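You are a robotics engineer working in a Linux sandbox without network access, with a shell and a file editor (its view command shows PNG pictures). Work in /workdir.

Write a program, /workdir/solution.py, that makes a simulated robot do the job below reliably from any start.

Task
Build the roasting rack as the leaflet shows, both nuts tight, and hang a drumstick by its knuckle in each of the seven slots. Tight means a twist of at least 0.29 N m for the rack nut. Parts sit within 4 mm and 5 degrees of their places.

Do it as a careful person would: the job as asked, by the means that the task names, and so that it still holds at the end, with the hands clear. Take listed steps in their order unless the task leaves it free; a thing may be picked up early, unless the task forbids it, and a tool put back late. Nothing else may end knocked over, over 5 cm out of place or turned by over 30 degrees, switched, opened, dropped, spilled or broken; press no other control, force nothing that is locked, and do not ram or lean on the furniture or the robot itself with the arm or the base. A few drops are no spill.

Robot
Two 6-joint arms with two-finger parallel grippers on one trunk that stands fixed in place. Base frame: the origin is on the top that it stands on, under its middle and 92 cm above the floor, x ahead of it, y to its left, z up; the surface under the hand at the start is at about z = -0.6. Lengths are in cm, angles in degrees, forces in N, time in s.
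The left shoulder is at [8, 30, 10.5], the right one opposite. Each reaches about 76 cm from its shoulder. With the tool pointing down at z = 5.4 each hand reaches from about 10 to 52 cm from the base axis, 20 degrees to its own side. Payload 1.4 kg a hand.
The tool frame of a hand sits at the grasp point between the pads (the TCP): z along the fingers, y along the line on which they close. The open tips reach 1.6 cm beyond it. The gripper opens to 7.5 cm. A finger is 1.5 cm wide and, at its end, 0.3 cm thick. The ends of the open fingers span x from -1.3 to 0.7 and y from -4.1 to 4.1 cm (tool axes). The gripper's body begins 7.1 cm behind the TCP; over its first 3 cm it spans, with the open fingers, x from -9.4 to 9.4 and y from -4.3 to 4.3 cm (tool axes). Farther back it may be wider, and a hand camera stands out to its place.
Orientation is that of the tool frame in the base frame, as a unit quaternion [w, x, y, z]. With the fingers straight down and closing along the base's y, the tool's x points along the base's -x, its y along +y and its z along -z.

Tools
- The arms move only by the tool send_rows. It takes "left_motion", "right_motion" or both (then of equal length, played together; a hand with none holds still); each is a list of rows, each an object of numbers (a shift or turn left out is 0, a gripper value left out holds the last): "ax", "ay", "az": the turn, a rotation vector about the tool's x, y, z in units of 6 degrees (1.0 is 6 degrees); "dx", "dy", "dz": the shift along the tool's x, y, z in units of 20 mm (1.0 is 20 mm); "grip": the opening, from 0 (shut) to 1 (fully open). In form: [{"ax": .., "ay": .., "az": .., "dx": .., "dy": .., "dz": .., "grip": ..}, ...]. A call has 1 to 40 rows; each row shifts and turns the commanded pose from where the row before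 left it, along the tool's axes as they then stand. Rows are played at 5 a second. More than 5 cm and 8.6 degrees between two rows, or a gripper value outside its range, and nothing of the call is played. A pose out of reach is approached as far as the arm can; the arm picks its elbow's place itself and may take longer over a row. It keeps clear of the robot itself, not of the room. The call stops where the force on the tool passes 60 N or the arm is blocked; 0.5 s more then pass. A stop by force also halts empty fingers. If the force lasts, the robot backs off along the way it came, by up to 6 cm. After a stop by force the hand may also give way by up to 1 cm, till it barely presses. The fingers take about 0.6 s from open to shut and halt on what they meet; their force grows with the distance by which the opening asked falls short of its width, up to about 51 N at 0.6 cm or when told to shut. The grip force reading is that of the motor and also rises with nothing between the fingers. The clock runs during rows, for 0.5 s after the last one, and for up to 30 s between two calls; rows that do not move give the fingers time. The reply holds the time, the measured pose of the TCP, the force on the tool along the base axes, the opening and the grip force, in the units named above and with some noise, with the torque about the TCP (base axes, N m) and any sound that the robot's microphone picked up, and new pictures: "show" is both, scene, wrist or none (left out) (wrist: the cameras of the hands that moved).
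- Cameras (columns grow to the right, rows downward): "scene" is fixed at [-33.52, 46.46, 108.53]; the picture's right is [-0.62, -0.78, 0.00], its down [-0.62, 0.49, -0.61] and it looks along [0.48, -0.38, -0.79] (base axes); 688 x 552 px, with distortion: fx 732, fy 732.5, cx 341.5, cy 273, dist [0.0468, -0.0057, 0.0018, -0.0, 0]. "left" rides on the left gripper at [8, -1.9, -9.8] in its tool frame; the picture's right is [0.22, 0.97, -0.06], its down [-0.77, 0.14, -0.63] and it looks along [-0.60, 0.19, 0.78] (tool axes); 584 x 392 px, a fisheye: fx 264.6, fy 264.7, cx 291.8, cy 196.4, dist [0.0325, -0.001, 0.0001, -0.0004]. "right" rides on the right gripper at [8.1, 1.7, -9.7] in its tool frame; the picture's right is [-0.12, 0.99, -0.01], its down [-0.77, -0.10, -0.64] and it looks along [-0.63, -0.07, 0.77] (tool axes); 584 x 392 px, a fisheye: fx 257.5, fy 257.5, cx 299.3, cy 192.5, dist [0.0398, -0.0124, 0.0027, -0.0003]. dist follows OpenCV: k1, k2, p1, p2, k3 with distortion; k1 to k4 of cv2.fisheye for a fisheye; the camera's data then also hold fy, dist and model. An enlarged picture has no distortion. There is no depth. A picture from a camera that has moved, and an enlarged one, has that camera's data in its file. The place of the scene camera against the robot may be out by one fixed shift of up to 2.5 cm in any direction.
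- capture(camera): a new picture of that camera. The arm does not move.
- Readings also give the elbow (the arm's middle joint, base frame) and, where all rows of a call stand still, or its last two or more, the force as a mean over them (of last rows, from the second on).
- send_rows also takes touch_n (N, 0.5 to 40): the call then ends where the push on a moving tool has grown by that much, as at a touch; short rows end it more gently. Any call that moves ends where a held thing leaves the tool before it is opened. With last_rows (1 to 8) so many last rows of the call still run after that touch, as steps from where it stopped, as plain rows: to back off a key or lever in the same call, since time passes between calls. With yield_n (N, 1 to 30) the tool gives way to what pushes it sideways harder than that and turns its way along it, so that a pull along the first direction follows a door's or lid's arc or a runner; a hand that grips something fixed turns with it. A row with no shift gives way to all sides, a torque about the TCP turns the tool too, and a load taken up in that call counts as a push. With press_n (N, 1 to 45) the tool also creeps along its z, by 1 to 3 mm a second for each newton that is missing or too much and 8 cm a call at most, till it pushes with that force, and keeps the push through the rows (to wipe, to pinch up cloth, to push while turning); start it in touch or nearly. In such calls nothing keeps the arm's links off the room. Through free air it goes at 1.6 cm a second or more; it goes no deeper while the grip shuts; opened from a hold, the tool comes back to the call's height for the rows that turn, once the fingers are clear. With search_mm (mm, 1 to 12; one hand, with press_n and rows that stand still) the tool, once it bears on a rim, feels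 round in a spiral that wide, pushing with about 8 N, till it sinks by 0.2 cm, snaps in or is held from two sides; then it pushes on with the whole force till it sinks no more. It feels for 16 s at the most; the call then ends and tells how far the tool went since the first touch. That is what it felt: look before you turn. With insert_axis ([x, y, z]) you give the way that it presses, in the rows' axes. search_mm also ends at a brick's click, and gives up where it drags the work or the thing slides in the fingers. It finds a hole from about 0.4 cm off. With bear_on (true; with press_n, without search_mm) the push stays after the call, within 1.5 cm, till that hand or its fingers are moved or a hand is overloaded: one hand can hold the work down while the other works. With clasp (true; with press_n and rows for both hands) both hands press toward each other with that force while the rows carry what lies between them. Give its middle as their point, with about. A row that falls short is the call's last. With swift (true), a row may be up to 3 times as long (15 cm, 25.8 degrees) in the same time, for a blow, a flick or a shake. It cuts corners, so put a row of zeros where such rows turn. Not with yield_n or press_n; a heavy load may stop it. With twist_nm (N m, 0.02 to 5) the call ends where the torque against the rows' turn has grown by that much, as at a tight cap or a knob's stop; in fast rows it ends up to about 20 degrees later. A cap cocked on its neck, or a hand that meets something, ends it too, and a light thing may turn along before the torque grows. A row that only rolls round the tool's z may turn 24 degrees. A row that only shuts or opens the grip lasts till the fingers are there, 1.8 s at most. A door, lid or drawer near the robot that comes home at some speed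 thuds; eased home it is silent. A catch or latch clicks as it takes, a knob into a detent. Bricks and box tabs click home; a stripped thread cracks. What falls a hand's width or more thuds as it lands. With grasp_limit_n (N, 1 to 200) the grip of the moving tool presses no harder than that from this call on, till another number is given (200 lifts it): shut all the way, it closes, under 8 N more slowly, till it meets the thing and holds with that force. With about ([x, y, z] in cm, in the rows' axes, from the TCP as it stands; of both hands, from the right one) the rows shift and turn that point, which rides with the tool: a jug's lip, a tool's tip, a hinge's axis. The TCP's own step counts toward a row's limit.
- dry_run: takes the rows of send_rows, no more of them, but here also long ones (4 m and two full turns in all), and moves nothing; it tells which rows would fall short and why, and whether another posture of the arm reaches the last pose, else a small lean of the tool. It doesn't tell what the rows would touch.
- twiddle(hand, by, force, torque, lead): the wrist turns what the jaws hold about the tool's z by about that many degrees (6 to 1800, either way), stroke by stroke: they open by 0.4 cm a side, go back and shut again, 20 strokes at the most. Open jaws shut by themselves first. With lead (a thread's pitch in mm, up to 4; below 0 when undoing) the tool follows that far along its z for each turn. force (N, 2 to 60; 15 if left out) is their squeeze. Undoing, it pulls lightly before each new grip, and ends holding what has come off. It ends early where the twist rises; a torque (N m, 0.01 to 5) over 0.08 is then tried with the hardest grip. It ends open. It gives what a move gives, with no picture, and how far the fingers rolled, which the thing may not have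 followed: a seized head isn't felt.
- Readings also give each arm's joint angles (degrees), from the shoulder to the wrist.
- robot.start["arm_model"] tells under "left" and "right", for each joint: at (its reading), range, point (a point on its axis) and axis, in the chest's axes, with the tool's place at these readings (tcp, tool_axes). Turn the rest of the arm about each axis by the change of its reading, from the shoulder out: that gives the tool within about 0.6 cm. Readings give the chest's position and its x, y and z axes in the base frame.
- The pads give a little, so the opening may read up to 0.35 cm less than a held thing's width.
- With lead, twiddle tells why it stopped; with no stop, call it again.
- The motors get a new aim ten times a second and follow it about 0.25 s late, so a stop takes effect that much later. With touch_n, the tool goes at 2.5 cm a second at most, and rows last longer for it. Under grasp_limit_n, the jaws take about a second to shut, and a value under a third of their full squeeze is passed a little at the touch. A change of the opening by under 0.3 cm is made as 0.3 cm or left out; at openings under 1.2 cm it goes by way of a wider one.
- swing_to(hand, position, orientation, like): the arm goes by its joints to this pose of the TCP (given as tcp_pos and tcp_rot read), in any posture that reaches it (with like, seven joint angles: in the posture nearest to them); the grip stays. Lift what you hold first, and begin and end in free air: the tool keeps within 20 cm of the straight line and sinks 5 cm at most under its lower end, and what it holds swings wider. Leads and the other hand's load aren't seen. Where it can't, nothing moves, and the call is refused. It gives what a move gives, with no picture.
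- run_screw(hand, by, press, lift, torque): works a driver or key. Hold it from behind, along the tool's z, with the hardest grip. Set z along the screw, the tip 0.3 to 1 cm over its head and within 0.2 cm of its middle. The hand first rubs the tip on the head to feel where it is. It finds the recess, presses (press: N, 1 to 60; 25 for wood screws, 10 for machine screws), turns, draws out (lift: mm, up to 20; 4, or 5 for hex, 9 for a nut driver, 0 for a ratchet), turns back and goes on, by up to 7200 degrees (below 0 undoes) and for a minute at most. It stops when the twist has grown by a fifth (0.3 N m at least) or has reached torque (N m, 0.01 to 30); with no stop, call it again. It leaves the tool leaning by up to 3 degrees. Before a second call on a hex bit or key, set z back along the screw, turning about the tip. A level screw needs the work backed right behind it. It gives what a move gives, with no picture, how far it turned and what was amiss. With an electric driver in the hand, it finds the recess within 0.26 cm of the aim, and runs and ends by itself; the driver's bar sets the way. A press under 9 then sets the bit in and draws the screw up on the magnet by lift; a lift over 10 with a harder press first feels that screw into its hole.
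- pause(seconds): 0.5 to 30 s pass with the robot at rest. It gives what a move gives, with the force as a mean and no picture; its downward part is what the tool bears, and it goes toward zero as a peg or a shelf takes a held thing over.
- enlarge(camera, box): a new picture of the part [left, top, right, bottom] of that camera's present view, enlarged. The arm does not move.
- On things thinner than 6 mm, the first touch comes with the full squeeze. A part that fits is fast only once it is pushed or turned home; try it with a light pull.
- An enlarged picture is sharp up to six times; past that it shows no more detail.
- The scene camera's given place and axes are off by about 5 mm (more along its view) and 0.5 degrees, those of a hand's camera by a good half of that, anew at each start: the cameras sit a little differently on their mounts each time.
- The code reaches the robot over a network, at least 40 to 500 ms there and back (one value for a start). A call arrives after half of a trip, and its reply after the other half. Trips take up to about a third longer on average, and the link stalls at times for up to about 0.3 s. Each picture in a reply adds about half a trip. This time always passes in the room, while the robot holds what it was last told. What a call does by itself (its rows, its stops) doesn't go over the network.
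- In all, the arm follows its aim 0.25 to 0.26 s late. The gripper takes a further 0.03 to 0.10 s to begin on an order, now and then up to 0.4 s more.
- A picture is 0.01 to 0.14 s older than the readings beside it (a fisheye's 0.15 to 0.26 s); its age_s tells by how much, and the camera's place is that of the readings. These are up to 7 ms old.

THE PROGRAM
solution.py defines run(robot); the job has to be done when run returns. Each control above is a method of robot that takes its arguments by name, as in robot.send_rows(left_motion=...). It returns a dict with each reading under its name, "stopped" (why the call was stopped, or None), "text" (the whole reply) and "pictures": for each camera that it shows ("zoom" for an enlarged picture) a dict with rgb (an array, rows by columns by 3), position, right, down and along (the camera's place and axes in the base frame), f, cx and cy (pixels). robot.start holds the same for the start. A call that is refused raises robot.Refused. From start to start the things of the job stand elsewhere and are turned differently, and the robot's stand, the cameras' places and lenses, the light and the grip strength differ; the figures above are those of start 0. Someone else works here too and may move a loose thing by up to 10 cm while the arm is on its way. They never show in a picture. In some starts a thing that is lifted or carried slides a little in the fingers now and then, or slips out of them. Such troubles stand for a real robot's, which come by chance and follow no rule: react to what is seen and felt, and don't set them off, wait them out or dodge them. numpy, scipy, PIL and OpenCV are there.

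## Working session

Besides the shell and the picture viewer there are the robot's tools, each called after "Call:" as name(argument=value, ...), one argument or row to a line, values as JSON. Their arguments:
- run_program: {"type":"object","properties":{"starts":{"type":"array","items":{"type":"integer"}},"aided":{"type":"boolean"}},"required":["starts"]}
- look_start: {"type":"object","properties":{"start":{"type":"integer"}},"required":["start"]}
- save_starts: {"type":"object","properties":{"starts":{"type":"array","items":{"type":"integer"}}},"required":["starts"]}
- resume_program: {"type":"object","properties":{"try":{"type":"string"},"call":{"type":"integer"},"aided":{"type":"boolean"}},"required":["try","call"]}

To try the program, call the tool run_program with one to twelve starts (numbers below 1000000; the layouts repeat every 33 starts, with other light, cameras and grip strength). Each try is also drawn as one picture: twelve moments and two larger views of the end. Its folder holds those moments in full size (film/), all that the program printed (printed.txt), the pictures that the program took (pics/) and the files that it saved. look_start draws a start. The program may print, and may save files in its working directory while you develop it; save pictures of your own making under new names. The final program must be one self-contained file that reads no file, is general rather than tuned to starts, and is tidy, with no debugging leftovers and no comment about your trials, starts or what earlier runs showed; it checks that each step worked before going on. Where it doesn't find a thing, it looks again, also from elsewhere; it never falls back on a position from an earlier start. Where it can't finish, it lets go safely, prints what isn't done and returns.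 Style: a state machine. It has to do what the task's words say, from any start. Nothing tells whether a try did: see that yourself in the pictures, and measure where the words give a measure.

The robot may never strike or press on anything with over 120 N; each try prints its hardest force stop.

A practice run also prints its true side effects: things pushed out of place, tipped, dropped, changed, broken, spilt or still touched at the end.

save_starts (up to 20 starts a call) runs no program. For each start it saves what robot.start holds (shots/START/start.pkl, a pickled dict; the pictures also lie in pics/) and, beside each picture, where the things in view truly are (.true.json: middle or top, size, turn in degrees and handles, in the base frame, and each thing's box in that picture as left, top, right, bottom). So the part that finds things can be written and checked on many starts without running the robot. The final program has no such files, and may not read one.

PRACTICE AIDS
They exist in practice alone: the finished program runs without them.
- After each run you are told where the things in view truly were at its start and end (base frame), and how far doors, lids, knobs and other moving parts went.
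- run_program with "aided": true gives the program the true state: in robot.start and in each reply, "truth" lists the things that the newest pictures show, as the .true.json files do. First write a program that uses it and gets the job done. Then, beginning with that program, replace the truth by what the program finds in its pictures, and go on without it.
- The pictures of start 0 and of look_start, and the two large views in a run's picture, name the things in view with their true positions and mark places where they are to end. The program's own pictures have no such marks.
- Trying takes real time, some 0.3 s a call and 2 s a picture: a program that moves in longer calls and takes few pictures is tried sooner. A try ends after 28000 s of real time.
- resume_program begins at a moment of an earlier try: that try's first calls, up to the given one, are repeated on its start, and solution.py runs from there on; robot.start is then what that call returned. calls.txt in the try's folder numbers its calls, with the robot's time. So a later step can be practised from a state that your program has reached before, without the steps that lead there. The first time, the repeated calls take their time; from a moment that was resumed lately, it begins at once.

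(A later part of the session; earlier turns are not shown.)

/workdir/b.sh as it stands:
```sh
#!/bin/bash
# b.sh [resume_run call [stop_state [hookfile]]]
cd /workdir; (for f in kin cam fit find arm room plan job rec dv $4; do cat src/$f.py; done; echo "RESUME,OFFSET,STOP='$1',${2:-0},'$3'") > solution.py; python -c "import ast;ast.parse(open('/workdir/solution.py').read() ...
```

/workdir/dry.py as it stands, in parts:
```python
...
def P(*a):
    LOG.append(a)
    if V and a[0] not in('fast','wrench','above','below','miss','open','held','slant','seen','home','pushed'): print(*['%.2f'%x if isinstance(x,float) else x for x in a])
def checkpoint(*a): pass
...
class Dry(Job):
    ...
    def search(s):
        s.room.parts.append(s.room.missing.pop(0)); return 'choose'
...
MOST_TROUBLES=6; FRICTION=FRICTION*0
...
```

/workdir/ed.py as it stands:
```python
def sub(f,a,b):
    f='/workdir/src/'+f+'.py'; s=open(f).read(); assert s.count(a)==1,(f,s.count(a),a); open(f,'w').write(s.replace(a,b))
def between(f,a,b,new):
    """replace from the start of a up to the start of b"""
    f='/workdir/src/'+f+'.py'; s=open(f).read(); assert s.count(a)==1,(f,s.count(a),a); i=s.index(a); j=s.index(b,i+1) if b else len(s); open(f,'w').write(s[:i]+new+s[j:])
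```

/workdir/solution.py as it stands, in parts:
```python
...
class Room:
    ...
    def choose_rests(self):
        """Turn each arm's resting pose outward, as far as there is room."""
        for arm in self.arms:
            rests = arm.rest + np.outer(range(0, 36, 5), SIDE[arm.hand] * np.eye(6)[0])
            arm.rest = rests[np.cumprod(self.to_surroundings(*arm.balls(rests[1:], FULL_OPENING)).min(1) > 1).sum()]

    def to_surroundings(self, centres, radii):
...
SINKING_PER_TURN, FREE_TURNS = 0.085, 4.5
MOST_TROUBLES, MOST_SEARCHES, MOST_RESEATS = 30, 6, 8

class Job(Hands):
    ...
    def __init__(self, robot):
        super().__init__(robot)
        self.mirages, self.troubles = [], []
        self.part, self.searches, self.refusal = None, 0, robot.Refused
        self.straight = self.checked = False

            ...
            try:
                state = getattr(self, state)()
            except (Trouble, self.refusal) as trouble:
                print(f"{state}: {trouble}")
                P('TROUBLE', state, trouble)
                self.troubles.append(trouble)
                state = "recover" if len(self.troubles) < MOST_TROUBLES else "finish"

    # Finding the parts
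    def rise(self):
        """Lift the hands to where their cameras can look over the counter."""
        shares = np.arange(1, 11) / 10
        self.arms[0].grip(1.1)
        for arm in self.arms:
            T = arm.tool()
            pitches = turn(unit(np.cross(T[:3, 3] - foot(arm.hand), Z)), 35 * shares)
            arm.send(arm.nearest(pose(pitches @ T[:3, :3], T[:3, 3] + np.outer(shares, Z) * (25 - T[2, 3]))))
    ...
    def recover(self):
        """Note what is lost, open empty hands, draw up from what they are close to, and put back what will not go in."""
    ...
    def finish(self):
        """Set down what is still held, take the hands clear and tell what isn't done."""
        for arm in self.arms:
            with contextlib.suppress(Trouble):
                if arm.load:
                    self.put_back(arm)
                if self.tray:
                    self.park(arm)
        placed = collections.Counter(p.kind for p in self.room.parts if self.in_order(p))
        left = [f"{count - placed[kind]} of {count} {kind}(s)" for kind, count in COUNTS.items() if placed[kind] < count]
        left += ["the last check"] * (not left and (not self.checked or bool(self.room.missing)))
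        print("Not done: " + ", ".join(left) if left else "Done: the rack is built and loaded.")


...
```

```bash
cd /workdir && cat > /tmp/e.py <<'E'
import sys; sys.path.insert(0,'/workdir')
from ed import *
between('job','        self.part, self.searches, self.refusal','    # Finding the parts','''        self.part, self.searches, self.faults = None, 0, (Trouble, ValueError, robot.Refused)
        self.straight = self.checked = False

    def run(self):
        state = "rise"
        for _ in range(MOST_STEPS):
            P('STATE', state); self.state = state; checkpoint(state, self)
            if state == "finish" or len(self.troubles) > MOST_TROUBLES:
                break
            try:
                state = getattr(self, state)()
            except self.faults as trouble:
                print(f"{state}: {trouble}")
                P('TROUBLE', state, trouble, _tb.format_exc() * (not isinstance(trouble, Trouble)))
                self.troubles.append(trouble)
                state = "recover"
        self.finish()

''')
sub('job',"MOST_TROUBLES, MOST_SEARCHES, MOST_RESEATS = 30, 6, 8","MOST_STEPS, MOST_TROUBLES, MOST_SEARCHES, MOST_RESEATS = 300, 30, 6, 8")
sub('job','''        for arm in self.arms:
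            with contextlib.suppress(Trouble):
                if arm.load:
''','''        for arm in self.arms * 2:
            with contextlib.suppress(*self.faults):
                if arm.load:
''')
sub('job','''"""Set down what is still held, take the hands clear and tell what isn't done."""''','''"""Set down what is still held and take the hands clear, with two goes for each; then tell what isn't done."""''')
E
python /tmp/e.py; ./b.sh; grep -n "finish\|run(\|refusal" dry.py drop.py | cut -c1-200; python dry.py 5 2>&1 | tail -3 | cut -c1-200; RE=1 python dry.py 15 2>&1 | tail -3 | cut -c1-250
cat > fin.py <<'E'
# builds the final solution.py (or the given file) from src without the development lines
import ast,re,sys
s=open('src/head.py').read()+''.join(open('src/%s.py'%f).read() for f in 'kin cam fit find arm room plan job'.split())
s=''.join(l for l in s.splitlines(True) if not re.match(r"\s*(P|show)\(|.*: P\('",l))
ast.parse(s); assert not re.search(r"\b(P|show|checkpoint)\(|_tb",s)
open(sys.argv[1] if sys.argv[1:] else 'solution.py','w').write(s); print(len(s.splitlines()),'lines, longest',max(map(len,s.splitlines())))
E
cat > src/head.py <<'E'
"""Build the drumstick rack as the leaflet shows, and hang seven drumsticks in it.

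The hand cameras do all the seeing: pictures of the counter calibrate the arms, and outlines of the parts are fitted
to the edges in them. Job, at the end of the file, is the state machine:

    rise -> survey -> choose -> stand_post | lay_rail | fit_nut | straighten_rack | hang_drumstick
                                | check | reseat_drumstick | search | finish

Each step leads back to choose, which takes the first that is still open; one that fails goes by way of recover.
Lengths are in cm, angles in degrees, and poses are 4 x 4 matrices in the base frame with the counter at z = 0.
"""
E
python fin.py /tmp/final.py; python -m pyflakes /tmp/final.py; nohup bash -c 'while true; do echo $(free -m | awk "/Mem/{print \$3}") $(ps -eo rss --sort=-rss | sed -n 2,4p); sleep 30; done' > /tmp/mem.log 2>&1 &
```

```text
dry.py:85:    with contextlib.redirect_stdout(sys.stdout if V else io.StringIO()): J.run()
drop.py:28:    def choose(s): return 'finish' if s.fallen.seat else Dry.choose(s)
5 pL1.0 pR1.0 rR1.0 nR2.3 nL2.3 rR1.0 kL1.1 kL1.1 kR1.1 kR1.1 kL1.1 kR1.0 kR1.0 st ['190b', '190b']  up 16 [ 1.1 -0.1  2.6  2.5  2.   1.1  1.3] lim 0 26s 
15 pR1.0 pL0.1 rR0.9 nR2.1 nL2.1 rR0.9 kR1.1 kR1.1 kR1.0 kR0.8 kR1.1 kR1.1 kR0.7 kR0.5 kR0.5 kR0.6 kR0.5 kR0.6 kR-0.1 kR0.6 st ['130b', '140b']  up 18 [1.  0.  2.2 3.2 2.3 2.8 2. ] lim 0 46s 
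2445 lines, longest 151
python3.13: No module named pyflakes
```

Call:
run_program(
  starts=[165,166,167,171,172,174,176,177,181,182,196],
)

```text
start 165: the program ran to its end; ended at 1731 s after 1187 calls; force stops 0; side effects: none; picture: runs/042_start165/film.png
truly, at the start (base frame, cm): drip tray middle [19.9, 4.0, 0.8], turned -86.0 degrees; rack post middle [35.7, 14.2, 7.4], turned 99.0 degrees; rack post middle [40.1, -5.6, 7.4], turned 109.0 degrees; slotted rail middle [44.0, 5.9, 1.4], turned 98.0 degrees; chicken drumstick middle [19.0, 28.9, 1.7], turned -3.0 degrees; chicken drumstick middle [26.0, 29.9, 1.7], turned -157.0 degrees; chicken drumstick middle [33.1, 27.6, 1.7], turned -6.0 degrees; chicken drumstick middle [18.7, -21.8, 1.8], turned -28.0 degrees; chicken drumstick middle [27.4, -24.1, 1.8], turned 166.0 degrees; chicken drumstick middle [34.1, -22.9, 1.8], turned -168.0 degrees; chicken drumstick middle [42.5, -24.4, 1.8], turned -156.0 degrees; rack nut middle [35.1, 6.3, 1.0], turned -66.0 degrees; rack nut middle [36.4, 0.5, 1.0], turned 43.0 degrees; long chicken board middle [31.5, -22.6, -0.2], turned -93.0 degrees; short chicken board middle [26.0, 28.3, -0.3], turned -86.0 degrees; front left burner knob middle [26.5, -43.4, 0.1], turned to 0.0 degrees (shut 0.0, open 180.0)
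truly, at the end (base frame, cm): drip tray middle [20.0, 3.5, 0.8], turned -86.0 degrees; rack post middle [19.3, 15.3, 7.1], turned 2.0 degrees; rack post middle [20.7, -8.3, 7.1], turned 91.0 degrees; slotted rail middle [19.9, 3.5, 13.0], turned -87.0 degrees; chicken drumstick middle [17.4, 11.7, 8.7], turned 78.0 degrees; chicken drumstick middle [21.3, 9.1, 8.7], turned 78.0 degrees; chicken drumstick middle [18.0, 6.2, 8.7], turned 78.0 degrees; chicken drumstick middle [21.6, 3.5, 8.7], turned -102.0 degrees; chicken drumstick middle [18.5, -5.0, 8.7], turned 108.0 degrees; chicken drumstick middle [21.9, -2.0, 8.7], turned 108.0 degrees; chicken drumstick middle [18.3, 0.5, 8.7], turned 141.0 degrees; rack nut middle [19.2, 15.3, 14.0], turned 109.0 degrees; rack nut middle [20.7, -8.3, 14.0], turned -168.0 degrees; kettle lid middle [39.6, 53.9, 20.8], turned to -0.0 degrees (shut 0.0, open 82.0); kettle switch middle [30.3, 48.0, 3.2], turned to 0.0 degrees (shut 0.0, open 14.0); front left burner knob middle [26.5, -43.4, 0.1], turned to 0.0 degrees (shut 0.0, open 180.0)
truly, parts that move: front left burner knob turns from 0 (shut) to 180 (open) degrees: 0 at the start, 0 to 0 on the way, 0 at the end; kettle lid turns from 0 (shut) to 82 (open) degrees: -0 at the start, -0 to -0 on the way, -0 at the end; kettle switch turns from 0 (shut) to 14 (open) degrees: 0 at the start, 0 to 0 on the way, 0 at the end; back left burner knob turns from 0 (shut) to 180 (open) degrees: 0 at the start, 0 to 0 on the way, 0 at the end
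fit_nut: the nut is not where it was
Done: the rack is built and loaded.

start 166: the program ran to its end; ended at 2043 s after 1142 calls; force stops 0; side effects: none; picture: runs/042_start166/film.png
truly, at the start (base frame, cm): drip tray middle [22.8, -11.0, 0.7], turned -89.0 degrees; rack post middle [34.3, -5.2, 7.0], turned 111.0 degrees; rack post middle [37.2, -21.6, 7.0], turned 96.0 degrees; slotted rail middle [43.5, -11.1, 1.3], turned -89.0 degrees; chicken drumstick middle [19.9, 10.4, 1.6], turned -159.0 degrees; chicken drumstick middle [27.0, 11.2, 1.6], turned 168.0 degrees; chicken drumstick middle [35.1, 10.1, 1.6], turned -2.0 degrees; chicken drumstick middle [21.3, -37.0, 1.6], turned 4.0 degrees; chicken drumstick middle [28.2, -36.6, 1.6], turned 4.0 degrees; chicken drumstick middle [35.1, -36.1, 1.6], turned 4.0 degrees; chicken drumstick middle [42.0, -35.7, 1.6], turned 4.0 degrees; rack nut middle [34.5, -8.9, 0.8], turned 44.0 degrees; rack nut middle [33.4, -19.9, 0.1], turned -100.0 degrees; kettle switch middle [31.3, 31.4, 3.1], turned to 0.0 degrees (shut 0.0, open 14.0); kettle middle [40.9, 34.2, 10.6], turned -88.0 degrees; long chicken board middle [31.6, -36.4, -0.4], turned -86.0 degrees
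truly, at the end (base frame, cm): drip tray middle [22.9, -11.0, 0.7], turned -89.0 degrees; rack post middle [23.2, -22.4, 6.7], turned 90.0 degrees; rack post middle [22.6, 0.4, 6.7], turned 179.0 degrees; slotted rail middle [22.9, -11.0, 12.4], turned -89.0 degrees; chicken drumstick middle [24.6, -5.6, 8.2], turned 104.0 degrees; chicken drumstick middle [21.0, -2.9, 8.3], turned -39.0 degrees; chicken drumstick middle [24.6, -11.1, 8.3], turned 72.0 degrees; chicken drumstick middle [24.8, -16.4, 8.3], turned 100.0 degrees; chicken drumstick middle [20.9, -8.3, 8.3], turned 81.0 degrees; chicken drumstick middle [21.3, -13.7, 8.3], turned 101.0 degrees; chicken drumstick middle [21.1, -19.1, 8.3], turned 88.0 degrees; rack nut middle [22.6, 0.5, 13.4], turned 125.0 degrees; rack nut middle [23.2, -22.4, 13.4], turned -74.0 degrees; kettle lid middle [40.9, 37.0, 20.7], turned to -0.0 degrees (shut 0.0, open 82.0); kettle middle [40.9, 34.2, 10.6], turned -88.0 degrees; kettle switch middle [31.3, 31.4, 3.1], turned to 0.0 degrees (shut 0.0, open 14.0)
truly, parts that move: kettle switch turns from 0 (shut) to 14 (open) degrees: 0 at the start, 0 to 0 on the way, 0 at the end; kettle lid turns from 0 (shut) to 82 (open) degrees: -0 at the start, -0 to -0 on the way, -0 at the end; front left burner knob turns from 0 (shut) to 180 (open) degrees: 0 at the start, 0 to 0 on the way, 0 at the end
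Done: the rack is built and loaded.

start 167: the simulator could not run this start; take another

start 171: the program ran to its end; ended at 2050 s after 1422 calls; force stops 0; side effects: none; picture: runs/042_start171/film.png
truly, at the start (base frame, cm): drip tray middle [23.8, -8.2, 1.3], turned -79.0 degrees; rack post middle [44.4, 4.1, 7.8], turned 86.0 degrees; rack post middle [37.4, -16.0, 7.8], turned 76.0 degrees; slotted rail middle [47.7, -6.9, 2.0], turned 71.0 degrees; chicken drumstick middle [21.5, 16.0, 2.3], turned 10.0 degrees; chicken drumstick middle [29.4, 16.3, 2.3], turned 6.0 degrees; chicken drumstick middle [36.5, 19.4, 2.3], turned 159.0 degrees; chicken drumstick middle [26.1, -39.9, 2.3], turned -164.0 degrees; chicken drumstick middle [33.2, -36.1, 2.3], turned 26.0 degrees; chicken drumstick middle [39.4, -34.7, 2.3], turned -168.0 degrees; chicken drumstick middle [46.6, -30.0, 2.3], turned 50.0 degrees; rack nut middle [39.6, -4.5, 1.5], turned -15.0 degrees; rack nut middle [37.3, -11.6, 1.5], turned 56.0 degrees; long chicken board middle [37.3, -35.5, 0.3], turned -67.0 degrees; short chicken board middle [28.8, 16.3, 0.3], turned -77.0 degrees; kettle switch middle [32.3, 36.2, 3.7], turned to 0.0 degrees (shut 0.0, open 14.0)
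truly, at the end (base frame, cm): drip tray middle [23.9, -8.1, 1.3], turned -79.0 degrees; rack post middle [21.7, 3.3, 7.4], turned 9.0 degrees; rack post middle [26.0, -19.5, 7.4], turned 99.0 degrees; slotted rail middle [23.7, -8.2, 13.3], turned -79.0 degrees; chicken drumstick middle [24.3, -2.3, 9.1], turned 86.0 degrees; chicken drumstick middle [20.5, -0.4, 9.0], turned 56.0 degrees; chicken drumstick middle [25.3, -8.0, 9.1], turned 74.0 degrees; chicken drumstick middle [23.3, -16.7, 9.1], turned 104.0 degrees; chicken drumstick middle [22.3, -11.2, 9.0], turned 116.0 degrees; chicken drumstick middle [21.5, -5.7, 9.0], turned 90.0 degrees; chicken drumstick middle [26.6, -13.2, 9.1], turned 92.0 degrees; rack nut middle [21.6, 3.3, 14.3], turned -170.0 degrees; rack nut middle [25.9, -19.5, 14.3], turned 176.0 degrees; kettle lid middle [41.4, 42.5, 21.4], turned to -0.0 degrees (shut 0.0, open 82.0); kettle switch middle [32.3, 36.2, 3.7], turned to 0.0 degrees (shut 0.0, open 14.0); kettle middle [41.7, 39.7, 11.3], turned -84.0 degrees
truly, parts that move: kettle switch turns from 0 (shut) to 14 (open) degrees: 0 at the start, 0 to 0 on the way, 0 at the end; kettle lid turns from 0 (shut) to 82 (open) degrees: -0 at the start, -0 to -0 on the way, -0 at the end; top left unit drawer slides from 0 (shut) to 475 (open) mm: 0 at the start, 0 to 0 on the way, 0 at the end; front left burner knob turns from 0 (shut) to 180 (open) degrees: 0 at the start, 0 to 0 on the way, 0 at the end
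fit_nut: the nut is not where it was
Done: the rack is built and loaded.

start 172: the program ran to its end; ended at 2556 s after 1436 calls; force stops 0; side effects: drumstick is still touched; picture: runs/042_start172/film.png
truly, at the start (base frame, cm): drip tray middle [21.5, -11.8, 1.2], turned -90.0 degrees; rack post middle [33.7, 0.8, 8.5], turned -91.0 degrees; rack post middle [33.9, -23.7, 8.5], turned -1.0 degrees; slotted rail middle [42.5, -11.7, 1.9], turned 79.0 degrees; chicken drumstick middle [18.6, 13.2, 2.2], turned -175.0 degrees; chicken drumstick middle [25.8, 13.8, 2.2], turned -175.0 degrees; chicken drumstick middle [33.1, 14.4, 2.2], turned -175.0 degrees; chicken drumstick middle [19.3, -37.6, 2.2], turned 0.0 degrees; chicken drumstick middle [26.1, -37.6, 2.2], turned 0.0 degrees; chicken drumstick middle [32.9, -37.6, 2.2], turned 0.0 degrees; chicken drumstick middle [39.7, -37.6, 2.2], turned 0.0 degrees; rack nut middle [33.5, -3.3, 1.4], turned 50.0 degrees; rack nut middle [35.2, -16.3, 1.4], turned 75.0 degrees; long chicken board middle [29.5, -37.7, 0.0], turned -90.0 degrees; kettle middle [38.6, 35.6, 11.0], turned -88.0 degrees; kettle base middle [38.5, 38.7, 0.8], turned -88.0 degrees
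truly, at the end (base frame, cm): drip tray middle [21.5, -11.8, 1.2], turned -90.0 degrees; rack post middle [21.5, 1.2, 8.1], turned 179.0 degrees; rack post middle [21.6, -24.7, 8.1], turned 0.0 degrees; slotted rail middle [21.5, -11.9, 14.6], turned -90.0 degrees; chicken drumstick middle [19.6, -21.1, 9.9], turned -144.0 degrees; chicken drumstick middle [23.5, -5.7, 9.9], turned -105.0 degrees; chicken drumstick middle [30.6, -17.6, 3.0], turned 89.0 degrees; chicken drumstick middle [14.0, -23.0, 4.0], turned 81.0 degrees; chicken drumstick middle [23.3, -11.9, 9.9], turned 135.0 degrees; chicken drumstick middle [19.7, -2.6, 9.9], turned 45.0 degrees; chicken drumstick middle [19.2, -15.6, 9.9], turned 110.0 degrees; rack nut middle [21.5, 1.2, 15.7], turned -159.0 degrees; rack nut middle [21.5, -24.7, 15.7], turned -118.0 degrees; kettle lid middle [38.5, 38.4, 21.1], turned to -0.0 degrees (shut 0.0, open 82.0); long chicken board middle [29.5, -37.7, 0.0], turned -90.0 degrees; kettle middle [38.6, 35.6, 11.0], turned -88.0 degrees
truly, parts that move: kettle lid turns from 0 (shut) to 82 (open) degrees: -0 at the start, -0 to -0 on the way, -0 at the end; kettle switch turns from 0 (shut) to 14 (open) degrees: 0 at the start, 0 to 0 on the way, 0 at the end; front left burner knob turns from 0 (shut) to 180 (open) degrees: 0 at the start, 0 to 0 on the way, 0 at the end; top left unit drawer slides from 0 (shut) to 475 (open) mm: 0 at the start, 0 to 0 on the way, 0 at the end
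reseat_drumstick: the drumstick is not where it was
reseat_drumstick: the drumstick is not where it was
hang_drumstick: the right arm fell short
hang_drumstick: the drumstick is not where it was
hang_drumstick: no hand can move the drumstick
hang_drumstick: no hand can move the drumstick
hang_drumstick: no hand can move the drumstick
hang_drumstick: no hand can move the drumstick
hang_drumstick: no hand can move the drumstick
hang_drumstick: no hand can move the drumstick
CUT

start 174: the program ran to its end; ended at 855 s after 347 calls; force stops 0; side effects: roast nut was dropped, not set down; picture: runs/042_start174/film.png
truly, at the start (base frame, cm): drip tray middle [18.1, -15.1, 0.6], turned -77.0 degrees; rack post middle [30.8, 0.4, 7.8], turned 101.0 degrees; rack post middle [34.6, -21.5, 7.8], turned 94.0 degrees; slotted rail middle [41.0, -9.6, 1.3], turned -87.0 degrees; chicken drumstick middle [10.5, 9.6, 1.6], turned -173.0 degrees; chicken drumstick middle [17.4, 10.4, 1.6], turned -173.0 degrees; chicken drumstick middle [24.3, 11.3, 1.6], turned -173.0 degrees; chicken drumstick middle [20.7, -40.0, 1.6], turned 9.0 degrees; chicken drumstick middle [27.9, -38.8, 1.6], turned 9.0 degrees; chicken drumstick middle [35.1, -37.6, 1.6], turned 9.0 degrees; chicken drumstick middle [42.3, -36.4, 1.6], turned 9.0 degrees; rack nut middle [32.4, -7.0, 0.8], turned 89.0 degrees; rack nut middle [34.0, -14.1, 0.8], turned -125.0 degrees; kettle middle [31.4, 34.5, 10.4], turned -82.0 degrees; kettle lid middle [31.1, 37.3, 20.5], turned to -0.0 degrees (shut 0.0, open 82.0); kettle base middle [31.1, 37.5, 0.2], turned -81.0 degrees
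truly, at the end (base frame, cm): drip tray middle [18.1, -15.1, 0.6], turned -77.0 degrees; rack post middle [20.9, -27.5, 7.4], turned 103.0 degrees; rack post middle [15.2, -2.7, 7.4], turned -167.0 degrees; slotted rail middle [18.1, -15.1, 13.8], turned -77.0 degrees; chicken drumstick middle [10.5, 9.6, 1.6], turned -173.0 degrees; chicken drumstick middle [17.4, 10.4, 1.6], turned -173.0 degrees; chicken drumstick middle [24.3, 11.3, 1.6], turned -173.0 degrees; chicken drumstick middle [20.7, -40.0, 1.6], turned 9.0 degrees; chicken drumstick middle [27.9, -38.8, 1.6], turned 9.0 degrees; chicken drumstick middle [35.1, -37.6, 1.6], turned 9.0 degrees; chicken drumstick middle [42.3, -36.4, 1.6], turned 9.0 degrees; rack nut middle [31.9, -6.2, 0.8], turned 92.0 degrees; rack nut middle [24.2, -31.0, 0.5], turned -31.0 degrees; kettle lid middle [31.1, 37.3, 20.5], turned to -0.0 degrees (shut 0.0, open 82.0); kettle middle [31.4, 34.5, 10.4], turned -82.0 degrees; kettle switch middle [22.1, 30.8, 2.9], turned to 0.0 degrees (shut 0.0, open 14.0)
truly, parts that move: kettle lid turns from 0 (shut) to 82 (open) degrees: -0 at the start, -0 to -0 on the way, -0 at the end; kettle switch turns from 0 (shut) to 14 (open) degrees: 0 at the start, 0 to 0 on the way, 0 at the end; top left unit drawer slides from 0 (shut) to 475 (open) mm: 0 at the start, 0 to 0 on the way, 0 at the end; front left burner knob turns from 0 (shut) to 180 (open) degrees: 0 at the start, 0 to 0 on the way, 0 at the end
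lay_rail: the rail has moved
fit_nut: the nut is not where it was
fit_nut: no hand can move the nut
fit_nut: no hand can move the nut
fit_nut: no hand can move the nut
fit_nut: no hand can move the nut
Not done: 7 of 7 drumstick(s), 2 of 2 nut(s)

start 176: the program ran to its end; ended at 1646 s after 1062 calls; force stops 0; side effects: none; picture: runs/042_start176/film.png
truly, at the start (base frame, cm): drip tray middle [23.4, -13.4, 0.7], turned -93.0 degrees; rack post middle [36.1, -2.0, 7.7], turned 93.0 degrees; rack post middle [36.1, -23.6, 7.7], turned 77.0 degrees; slotted rail middle [45.1, -13.6, 1.4], turned -79.0 degrees; chicken drumstick middle [23.4, 10.3, 1.7], turned -177.0 degrees; chicken drumstick middle [31.5, 11.8, 1.7], turned -27.0 degrees; chicken drumstick middle [38.0, 8.6, 1.7], turned 143.0 degrees; chicken drumstick middle [17.7, -42.0, 1.7], turned -174.0 degrees; chicken drumstick middle [25.5, -40.7, 1.7], turned 171.0 degrees; chicken drumstick middle [31.1, -38.3, 1.7], turned -9.0 degrees; chicken drumstick middle [38.6, -41.4, 1.7], turned -169.0 degrees; rack nut middle [35.1, -11.8, 0.8], turned -14.0 degrees; rack nut middle [35.3, -19.2, 0.8], turned 14.0 degrees; kettle switch middle [37.2, 29.7, 2.9], turned to 0.0 degrees (shut 0.0, open 14.0); kettle middle [47.0, 31.4, 10.5], turned -94.0 degrees; kettle lid middle [47.2, 34.2, 20.6], turned to -0.0 degrees (shut 0.0, open 82.0)
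truly, at the end (base frame, cm): drip tray middle [23.3, -13.4, 0.7], turned -93.0 degrees; rack post middle [24.0, -0.9, 7.3], turned 86.0 degrees; rack post middle [22.7, -26.0, 7.3], turned 86.0 degrees; slotted rail middle [23.3, -13.4, 13.6], turned -93.0 degrees; chicken drumstick middle [25.4, -7.5, 9.0], turned -78.0 degrees; chicken drumstick middle [21.4, -10.3, 9.0], turned 58.0 degrees; chicken drumstick middle [22.0, -4.3, 9.0], turned 102.0 degrees; chicken drumstick middle [25.1, -13.6, 9.0], turned 72.0 degrees; chicken drumstick middle [21.3, -16.3, 9.0], turned 102.0 degrees; chicken drumstick middle [20.9, -22.4, 9.0], turned 102.0 degrees; chicken drumstick middle [24.9, -19.4, 9.0], turned 111.0 degrees; rack nut middle [24.0, -0.9, 14.7], turned 71.0 degrees; rack nut middle [22.7, -26.0, 14.7], turned 37.0 degrees; kettle lid middle [47.2, 34.2, 20.6], turned to -0.0 degrees (shut 0.0, open 82.0); kettle switch middle [37.2, 29.7, 2.9], turned to 0.0 degrees (shut 0.0, open 14.0); long chicken board middle [28.5, -40.4, -0.4], turned -84.0 degrees
truly, parts that move: kettle switch turns from 0 (shut) to 14 (open) degrees: 0 at the start, 0 to 0 on the way, 0 at the end; kettle lid turns from 0 (shut) to 82 (open) degrees: -0 at the start, -0 to -0 on the way, -0 at the end; front left burner knob turns from 0 (shut) to 180 (open) degrees: 0 at the start, 0 to 0 on the way, 0 at the end
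fit_nut: the nut is not where it was
Done: the rack is built and loaded.

start 177: the program ran to its end; ended at 1397 s after 925 calls; force stops 0; side effects: none; picture: runs/042_start177/film.png
truly, at the start (base frame, cm): drip tray middle [19.1, 0.7, 1.2], turned -104.0 degrees; rack post middle [38.1, 9.8, 7.7], turned 75.0 degrees; rack post middle [32.6, -11.3, 7.7], turned 75.0 degrees; slotted rail middle [42.4, -3.0, 1.9], turned 75.0 degrees; chicken drumstick middle [21.9, 24.4, 2.2], turned -16.0 degrees; chicken drumstick middle [29.8, 24.5, 2.2], turned 5.0 degrees; chicken drumstick middle [35.7, 22.3, 2.2], turned -5.0 degrees; chicken drumstick middle [18.1, -26.1, 2.1], turned -3.0 degrees; chicken drumstick middle [25.5, -26.5, 2.1], turned -3.0 degrees; chicken drumstick middle [32.9, -26.9, 2.1], turned -3.0 degrees; chicken drumstick middle [40.2, -27.3, 2.1], turned -3.0 degrees; rack nut middle [38.1, 2.8, 1.4], turned -15.0 degrees; rack nut middle [33.7, -6.0, 1.4], turned -171.0 degrees; long chicken board middle [30.7, -28.1, 0.2], turned -108.0 degrees; short chicken board middle [27.9, 24.1, 0.2], turned -95.0 degrees; kettle switch middle [38.1, 41.9, 3.6], turned to 0.0 degrees (shut 0.0, open 14.0)
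truly, at the end (base frame, cm): drip tray middle [19.1, 0.7, 1.2], turned -104.0 degrees; rack post middle [21.9, 11.8, 7.3], turned -18.0 degrees; rack post middle [16.3, -10.5, 7.3], turned 163.0 degrees; slotted rail middle [19.1, 0.8, 13.2], turned -104.0 degrees; chicken drumstick middle [22.5, 5.6, 8.9], turned 61.0 degrees; chicken drumstick middle [19.3, 9.3, 8.9], turned 74.0 degrees; chicken drumstick middle [18.1, 4.0, 8.9], turned 61.0 degrees; chicken drumstick middle [19.3, -5.0, 8.9], turned 160.0 degrees; chicken drumstick middle [15.3, -6.8, 8.9], turned -149.0 degrees; chicken drumstick middle [16.8, -1.5, 8.9], turned -140.0 degrees; chicken drumstick middle [20.6, 0.3, 8.9], turned 156.0 degrees; rack nut middle [21.9, 11.8, 14.1], turned 166.0 degrees; rack nut middle [16.3, -10.5, 14.1], turned -141.0 degrees; kettle lid middle [48.3, 46.1, 21.3], turned to -0.0 degrees (shut 0.0, open 82.0); kettle switch middle [38.1, 41.9, 3.6], turned to 0.0 degrees (shut 0.0, open 14.0); front left burner knob middle [18.1, -47.3, 0.6], turned to 0.0 degrees (shut 0.0, open 180.0)
truly, parts that move: kettle switch turns from 0 (shut) to 14 (open) degrees: 0 at the start, 0 to 0 on the way, 0 at the end; kettle lid turns from 0 (shut) to 82 (open) degrees: -0 at the start, -0 to -0 on the way, -0 at the end; front left burner knob turns from 0 (shut) to 180 (open) degrees: 0 at the start, 0 to 0 on the way, 0 at the end; back left burner knob turns from 0 (shut) to 180 (open) degrees: 0 at the start, 0 to 0 on the way, 0 at the end; top left unit drawer slides from 0 (shut) to 475 (open) mm: 0 at the start, 0 to 0 on the way, 0 at the end
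Done: the rack is built and loaded.

start 181: the program ran to its end; ended at 1761 s after 1153 calls; force stops 0; side effects: none; picture: runs/042_start181/film.png
truly, at the start (base frame, cm): drip tray middle [20.5, -17.1, 1.3], turned -94.0 degrees; rack post middle [34.3, -5.5, 8.6], turned 85.0 degrees; rack post middle [32.1, -30.3, 8.6], turned 85.0 degrees; slotted rail middle [41.3, -18.4, 2.0], turned -103.0 degrees; chicken drumstick middle [22.5, 8.3, 2.3], turned 176.0 degrees; chicken drumstick middle [29.5, 7.9, 2.3], turned 176.0 degrees; chicken drumstick middle [36.6, 7.4, 2.3], turned 176.0 degrees; chicken drumstick middle [18.0, -44.4, 2.2], turned -2.0 degrees; chicken drumstick middle [24.9, -44.6, 2.2], turned -2.0 degrees; chicken drumstick middle [31.7, -44.8, 2.2], turned -2.0 degrees; chicken drumstick middle [38.6, -44.9, 2.2], turned -2.0 degrees; rack nut middle [33.8, -14.2, 1.4], turned 7.0 degrees; rack nut middle [32.4, -19.3, 1.4], turned 51.0 degrees; rack parts board middle [38.0, -18.3, 1.2], turned -95.0 degrees; long chicken board middle [31.0, -45.9, 0.0], turned -87.0 degrees; kettle switch middle [34.5, 26.5, 3.5], turned to 0.0 degrees (shut 0.0, open 14.0)
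truly, at the end (base frame, cm): drip tray middle [20.6, -17.1, 1.3], turned -94.0 degrees; rack post middle [19.7, -30.1, 8.2], turned 84.0 degrees; slotted rail middle [20.5, -17.2, 14.9], turned -94.0 degrees; chicken drumstick middle [19.3, -7.7, 10.0], turned 134.0 degrees; chicken drumstick middle [22.1, -23.6, 10.0], turned 101.0 degrees; chicken drumstick middle [22.5, -17.3, 10.0], turned 72.0 degrees; chicken drumstick middle [22.9, -11.0, 10.0], turned 101.0 degrees; chicken drumstick middle [18.3, -20.1, 10.0], turned 146.0 degrees; chicken drumstick middle [17.8, -26.4, 10.0], turned 86.0 degrees; chicken drumstick middle [18.8, -13.8, 10.0], turned 131.0 degrees; rack nut middle [19.7, -30.1, 15.9], turned 60.0 degrees; kettle lid middle [44.5, 31.1, 21.1], turned to -0.0 degrees (shut 0.0, open 82.0); kettle switch middle [34.5, 26.5, 3.5], turned to 0.0 degrees (shut 0.0, open 14.0); kettle middle [44.3, 28.3, 11.0], turned -93.0 degrees; long chicken board middle [31.0, -45.9, 0.0], turned -87.0 degrees; kettle base middle [44.5, 31.5, 0.8], turned -93.0 degrees
truly, parts that move: kettle switch turns from 0 (shut) to 14 (open) degrees: 0 at the start, 0 to 0 on the way, 0 at the end; kettle lid turns from 0 (shut) to 82 (open) degrees: -0 at the start, -0 to -0 on the way, -0 at the end; top left unit drawer slides from 0 (shut) to 475 (open) mm: 0 at the start, 0 to 0 on the way, 0 at the end; front left burner knob turns from 0 (shut) to 180 (open) degrees: 0 at the start, 0 to 0 on the way, 0 at the end
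lay_rail: the rail has moved
Done: the rack is built and loaded.

start 182: the program ran to its end; ended at 1787 s after 1074 calls; force stops 0; side effects: none; picture: runs/042_start182/film.png
truly, at the start (base frame, cm): drip tray middle [19.8, -14.3, 0.6], turned -79.0 degrees; rack post middle [33.3, -1.9, 7.1], turned 93.0 degrees; rack post middle [34.4, -24.0, 7.1], turned 93.0 degrees; slotted rail middle [41.1, -12.8, 1.2], turned 92.0 degrees; chicken drumstick middle [15.7, 8.1, 1.5], turned 4.0 degrees; chicken drumstick middle [22.1, 10.1, 1.5], turned 11.0 degrees; chicken drumstick middle [30.0, 13.1, 1.5], turned -174.0 degrees; chicken drumstick middle [21.5, -42.5, 1.5], turned -175.0 degrees; chicken drumstick middle [32.3, -41.8, 1.5], turned -151.0 degrees; chicken drumstick middle [37.5, -39.2, 1.5], turned 36.0 degrees; chicken drumstick middle [47.3, -38.7, 1.5], turned 1.0 degrees; rack nut middle [35.2, -6.3, 0.7], turned 158.0 degrees; rack nut middle [35.6, -17.5, 0.7], turned 39.0 degrees; kettle middle [31.9, 35.2, 10.5], turned -77.0 degrees; kettle lid middle [31.4, 37.9, 20.6], turned to -0.0 degrees (shut 0.0, open 82.0); long chicken board middle [34.4, -41.0, -0.5], turned -87.0 degrees
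truly, at the end (base frame, cm): drip tray middle [19.7, -14.4, 0.6], turned -80.0 degrees; rack post middle [17.6, -2.9, 6.7], turned 100.0 degrees; rack post middle [21.8, -25.9, 6.7], turned 100.0 degrees; slotted rail middle [19.6, -14.4, 12.6], turned -80.0 degrees; chicken drumstick middle [20.3, -8.6, 8.4], turned 70.0 degrees; chicken drumstick middle [21.6, -14.1, 8.4], turned -95.0 degrees; chicken drumstick middle [17.5, -12.0, 8.3], turned 103.0 degrees; chicken drumstick middle [22.3, -19.6, 8.4], turned 85.0 degrees; chicken drumstick middle [16.4, -6.4, 8.3], turned 85.0 degrees; chicken drumstick middle [18.4, -17.5, 8.3], turned 96.0 degrees; chicken drumstick middle [19.2, -22.9, 8.3], turned 85.0 degrees; rack nut middle [17.5, -2.9, 13.6], turned 178.0 degrees; rack nut middle [21.7, -25.9, 13.6], turned 7.0 degrees; kettle lid middle [31.4, 37.9, 20.6], turned to -0.0 degrees (shut 0.0, open 82.0); kettle middle [31.9, 35.2, 10.5], turned -77.0 degrees; kettle switch middle [23.0, 30.8, 2.9], turned to 0.0 degrees (shut 0.0, open 14.0)
truly, parts that move: kettle lid turns from 0 (shut) to 82 (open) degrees: -0 at the start, -0 to -0 on the way, -0 at the end; kettle switch turns from 0 (shut) to 14 (open) degrees: 0 at the start, 0 to 0 on the way, 0 at the end; front left burner knob turns from 0 (shut) to 180 (open) degrees: 0 at the start, 0 to 0 on the way, 0 at the end
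hang_drumstick: the drumstick does not hang straight
hang_drumstick: there is no room to lean the hand
Done: the rack is built and loaded.

start 196: the program ran to its end; ended at 1717 s after 1188 calls; force stops 0; side effects: none; picture: runs/042_start196/film.png
truly, at the start (base frame, cm): drip tray middle [27.2, -12.2, 1.0], turned -79.0 degrees; rack post middle [36.6, -3.6, 7.7], turned 107.0 degrees; rack post middle [43.0, -25.2, 7.7], turned 107.0 degrees; slotted rail middle [47.3, -11.9, 1.7], turned -75.0 degrees; chicken drumstick middle [21.0, 10.2, 1.9], turned -171.0 degrees; chicken drumstick middle [27.9, 11.3, 1.9], turned -171.0 degrees; chicken drumstick middle [34.8, 12.3, 1.9], turned -171.0 degrees; chicken drumstick middle [26.3, -39.5, 2.0], turned -1.0 degrees; chicken drumstick middle [32.6, -38.0, 2.0], turned 170.0 degrees; chicken drumstick middle [39.2, -37.3, 2.0], turned 180.0 degrees; chicken drumstick middle [47.7, -39.4, 2.0], turned -16.0 degrees; rack nut middle [39.4, -7.7, 1.2], turned -172.0 degrees; rack nut middle [41.3, -19.2, 1.2], turned -111.0 degrees; kettle switch middle [31.0, 29.9, 3.4], turned to 0.0 degrees (shut 0.0, open 14.0); kettle middle [40.2, 33.6, 10.9], turned -82.0 degrees; kettle lid middle [39.9, 36.4, 21.0], turned to -0.0 degrees (shut 0.0, open 82.0)
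truly, at the end (base frame, cm): drip tray middle [28.1, -12.1, 1.0], turned -81.0 degrees; rack post middle [26.2, -0.4, 7.3], turned 98.0 degrees; rack post middle [29.9, -23.9, 7.3], turned 98.0 degrees; slotted rail middle [28.0, -12.1, 13.3], turned -81.0 degrees; chicken drumstick middle [27.3, -20.8, 8.9], turned 84.0 degrees; chicken drumstick middle [28.9, -6.2, 9.0], turned -105.0 degrees; chicken drumstick middle [29.9, -11.8, 9.0], turned 84.0 degrees; chicken drumstick middle [26.7, -15.2, 8.9], turned 84.0 degrees; chicken drumstick middle [30.5, -17.5, 9.0], turned -66.0 degrees; chicken drumstick middle [25.8, -9.6, 8.9], turned 84.0 degrees; chicken drumstick middle [25.1, -3.9, 8.9], turned 86.0 degrees; rack nut middle [26.1, -0.4, 14.3], turned 180.0 degrees; rack nut middle [29.9, -23.9, 14.3], turned -177.0 degrees; kettle lid middle [39.9, 36.4, 21.0], turned to -0.0 degrees (shut 0.0, open 82.0); kettle middle [40.2, 33.6, 10.9], turned -82.0 degrees; kettle switch middle [31.0, 29.9, 3.4], turned to 0.0 degrees (shut 0.0, open 14.0)
truly, parts that move: kettle switch turns from 0 (shut) to 14 (open) degrees: 0 at the start, 0 to 0 on the way, 0 at the end; kettle lid turns from 0 (shut) to 82 (open) degrees: -0 at the start, -0 to -0 on the way, -0 at the end; front left burner knob turns from 0 (shut) to 180 (open) degrees: 0 at the start, 0 to 0 on the way, 0 at the end; top left unit drawer slides from 0 (shut) to 475 (open) mm: 0 at the start, 0 to 0 on the way, 0 at the end
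stand_post: the post does not go home
Done: the rack is built and loaded.
```

```bash
cd /workdir && grep -E "STATE (reseat|straight|search)|TROUBLE|\] slant|reheld|hung|lean |rocked|SOUND|miss .*|adopt" runs/042_start172/out.txt | awk '/STATE straight/{f=1} f' | cut -c1-150 | head -110
```

```text
[670] STATE straighten_rack
[677] lean [ 0.08 -0.12] [ 1.58 -0.05 -0.43] 0.73 [ 20.65 -12.5 ]
[688] miss [-0.02  0.01 -0.08] [-0.5  1.6  1. ] sag [-0.17 -0.05 -0.55  0.31  0.11  0.39]
[690] rocked [ 0.07  0.51 -0.05] [-2.9 -0.4 -1.1]
[691] rocked [-0.03  0.16 -0.01] [ 0.4  0.9 -0.6]
[700] lean [ 0.08 -0.13] [ 1.11 -0.1  -0.49] 0.74 [ 20.68 -12.55]
[708] miss [ 0.07 -0.    0.07] [-0.6  0.3 -0.8] sag [-0.21 -0.03 -0.45  0.25 -0.03  0.32]
[739] hung (-2.9, -1) [ 0.02 -1.72  0.2 ]
[748] miss [-0.01  0.06 -0.09] [ 0.5 -0.6 -0.1] sag [-0.15  0.31 -0.62  0.27 -0.13  0.17]
[790] hung (2.9, -1) [-0.04 -1.87  0.21]
[799] miss [-0.15  0.02 -0.03] [-0.2 -1.4 -0.2] sag [ 0.31  0.14 -0.73  0.36 -0.2  -0.1 ]
[829] hung (8.7, -1) [ 0.04 -2.08  0.01]
[837] miss [ 0.04  0.05 -0.06] [ 1.4 -0.5 -0.6] sag [-0.22 -0.02  0.18 -0.43 -0.01  0.  ]
[876] hung (-8.7, -1) [ 0.01 -1.67 -0.  ]
[886] miss [-0.02 -0.05  0.03] [-0.3  0.5 -0.6] sag [ 0.02  0.11 -0.73  0.31  0.08  0.04]
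[913] hung (0.0, 1) [0.01 1.71 0.01]
[923] miss [-0.03  0.09 -0.07] [-0.5 -0.3 -0.1] sag [-0.22 -0.17  0.55 -0.98 -0.04  0.15]
[950] hung (-5.8, 1) [-0.17  2.04 -0.  ]
[960] miss [-0.19 -0.2  -0.16] [1.5 1.6 0.8] sag [ 0.09  0.02 -0.34  0.21  0.3  -0.12]
[994] hung (5.8, 1) [-0.03  1.91 -0.01]
[1007] slant (5.8, 1) [-0.03 -0.03] [-0.3   1.04] 0.76 0.09
[1007] slant (-2.9, -1) [ 0.21 -0.22] [ 6.57 -0.89] 0.65 0.83
[1007] slant (-5.8, 1) [0.05 0.2 ] [-1.23  0.41] 0.75 0.25
[1007] slant (-8.7, -1) [ 0.1  -0.61] [0.22 1.13] 0.79 0.61
[1007] slant (0.0, 1) [ 0.03 -0.23] [-0.63  0.05] 0.72 0.23
[1007] slant (2.9, -1) [ 0.17 -0.27] [ 6.04 -0.66] 0.73 0.77
[1007] slant (8.7, -1) [-0.01 -0.97] [0.37 0.88] 0.58 0.97
[1007] STATE reseat_drumstick
[1012] TROUBLE reseat_drumstick the drumstick is not where it was 
[1025] slant (5.8, 1) [0.03 0.05] [-0.46  1.31] 0.75 0.17
[1025] slant (-2.9, -1) [ 0.23 -0.19] [ 6.4  -0.49] 0.68 0.81
[1025] slant (-5.8, 1) [0.06 0.21] [-2.02  0.54] 0.67 0.28
[1025] slant (-8.7, -1) [ 0.11 -0.6 ] [0.63 0.65] 0.72 0.60
[1025] slant (0.0, 1) [ 0.07 -0.23] [-0.03  0.52] 0.69 0.24
[1025] slant (2.9, -1) [ 0.17 -0.25] [ 6.3  -0.69] 0.72 0.78
[1025] slant (8.7, -1) [ 0.   -0.99] [0.01 0.65] 0.57 0.98
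[1025] STATE reseat_drumstick
[1037] TROUBLE reseat_drumstick the drumstick is not where it was 
[1051] slant (5.8, 1) [ 0.01 -0.03] [1.12 0.9 ] 0.72 0.12
[1051] slant (-2.9, -1) [ 0.13 -0.23] [ 6.34 -1.01] 0.71 0.75
[1051] slant (-5.8, 1) [0.07 0.19] [ 5.16 -4.81] 0.70 0.61
[1051] slant (-8.7, -1) [ 0.04 -0.63] [0.22 1.05] 0.76 0.62
[1051] slant (0.0, 1) [ 0.05 -0.25] [ 3.13 -2.79] 0.77 0.59
[1051] slant (2.9, -1) [ 0.16 -0.24] [ 6.6  -0.75] 0.60 0.79
[1051] slant (8.7, -1) [-0.04 -0.97] [-0.71  1.98] 0.51 0.97
[1051] STATE reseat_drumstick
[1065] miss [-0.02  0.01  0.03] [1.1 1.2 1.1] sag [-0.26 -0.27 -0.38  0.22  0.14  0.32]
[1070] reheld 0.05 5.70 tip 0.09 [0.36 0.   1.16] at [ 0.03 -1.58  0.27]
[1088] slant (5.8, 1) [ 0.05 -0.19] [0.21 1.25] 0.87 0.19
[1088] slant (-2.9, -1) [ 0.03 -0.37] [0.5  0.85] 0.78 0.36
[1088] slant (-5.8, 1) [-0.03  0.27] [-1.9   0.62] 0.77 0.39
[1088] slant (-8.7, -1) [ 0.02 -0.54] [0.32 0.9 ] 0.82 0.53
[1088] slant (0.0, 1) [ 0.04 -0.22] [ 2.25 -0.55] 0.88 0.35
[1088] slant (2.9, -1) [ 0.15 -0.25] [ 6.2 -1.1] 0.82 0.77
[1088] slant (8.7, -1) [ 0.01 -0.99] [-0.72  2.16] 0.68 0.98
[1088] STATE reseat_drumstick
[1102] miss [0.02 0.   0.11] [-0.7 -2.7 -2.5] sag [-0.07 -0.12 -0.56  0.16  0.17  0.15]
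[1107] reheld 0.05 5.70 tip 0.08 [ 0.26 -0.    1.13] at [-0.02 -1.59  0.19]
[1125] slant (5.8, 1) [ 0.01 -0.18] [0.55 1.25] 0.73 0.17
[1125] slant (-2.9, -1) [-0.04 -0.49] [0.2  1.71] 0.64 0.49
[1125] slant (-5.8, 1) [-0.07  0.23] [-1.66  0.48] 0.77 0.34
[1125] slant (-8.7, -1) [ 0.01 -0.8 ] [0.51 1.35] 0.73 0.79
[1125] slant (0.0, 1) [ 0.   -0.21] [ 1.06 -0.44] 0.68 0.26
[1125] slant (2.9, -1) [ 0.12 -0.2 ] [6.28 0.74] 0.73 0.68
[1125] slant (8.7, -1) [-0.01 -1.18] [0.53 3.72] 0.58 1.18
[1125] STATE reseat_drumstick
[1139] miss [ 0.04  0.02 -0.03] [ 0.7 -1.8  0.1] sag [-0.17 -0.01 -0.39  0.09  0.28  0.26]
[1146] reheld 0.05 4.70 tip 0.01 [ 0.26 -0.    1.08] at [-0.01 -1.53  0.24]
[1162] slant (5.8, 1) [0.01 0.25] [-0.37  0.5 ] 0.81 0.30
[1162] slant (-2.9, -1) [ 0.04 -0.37] [-0.04 -0.51] 0.68 0.42
[1162] slant (-5.8, 1) [ 0.06 -0.04] [-0.01  0.42] 0.73 0.07
[1183] slant (0.0, 1) [ 0.04 -0.18] [ 2.39 -1.04] 0.74 0.37
[1183] slant (2.9, -1) [ 0.13 -0.23] [ 5.91 -0.75] 0.66 0.70
[1205] STATE search
[1216] adopt drumstick [ 5.52 -9.8   1.46] [-0.95  0.07 -0.32] 0.47 0.77
[1216] adopt drumstick [ 6.49 -4.4   1.46] [-0.94 -0.03 -0.35] 0.46 0.76
[1223] TROUBLE hang_drumstick the right arm fell short 
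[1237] miss [-0.1  -0.18 -0.11] [ 0.6 -0.2  0.3] sag [-0.16  0.   -0.17 -0.02  0.05  0.17]
[1271] hung (-8.7, -1) [-0.3  -1.53  0.13]
[1275] TROUBLE hang_drumstick the drumstick is not where it was 
[1276] STATE search
[1286] adopt drumstick [  8.51 -22.     6.84] [-0.87  0.07  0.48] 0.50 0.77
[1286] TROUBLE hang_drumstick no hand can move the drumstick 
[1286] STATE search
[1290] adopt drumstick [10.5  -4.54  3.86] [-0.99 -0.02  0.15] 0.44 0.74
[1297] miss [-0.08  0.    0.01] [-0.6  0.6  1.5] sag [-0.12 -0.2  -0.36  0.03  0.17  0.1 ]
[1324] hung (8.7, -1) [ 0.07 -1.36 -0.  ]
[1380] slant (-5.8, 1) [ 0.02 -0.02] [ 1.06 -0.53] 0.75 0.13
[1380] slant (0.0, 1) [ 0.03 -0.18] [ 1.16 -0.96] 0.70 0.29
[1380] slant (2.9, -1) [ 0.13 -0.23] [ 6.04 -0.86] 0.67 0.72
[1380] slant (-8.7, -1) [0.03 0.19] [-0.4  -1.02] 0.76 0.19
[1380] slant (8.7, -1) [-0.05  0.19] [-0.36 -0.83] 0.76 0.19
[1380] STATE search
[1391] adopt drumstick [  8.53 -22.75   6.87] [-0.87  0.18  0.46] 0.51 0.89
[1391] STATE search
[1402] adopt drumstick [ 34.46 -18.84   2.27] [ 0.95 -0.08 -0.29] 0.51 0.78
[1402] TROUBLE hang_drumstick no hand can move the drumstick 
[1402] TROUBLE hang_drumstick no hand can move the drumstick 
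[1402] STATE search
[1412] STATE search
[1422] STATE search
[1433] adopt drumstick [ 15.21 -27.05  11.24] [-0.16 -0.28  0.95] 0.42 0.76
[1433] TROUBLE hang_drumstick no hand can move the drumstick 
[1433] TROUBLE hang_drumstick no hand can move the drumstick 
[1433] TROUBLE hang_drumstick no hand can move the drumstick 
[1433] STATE search
```

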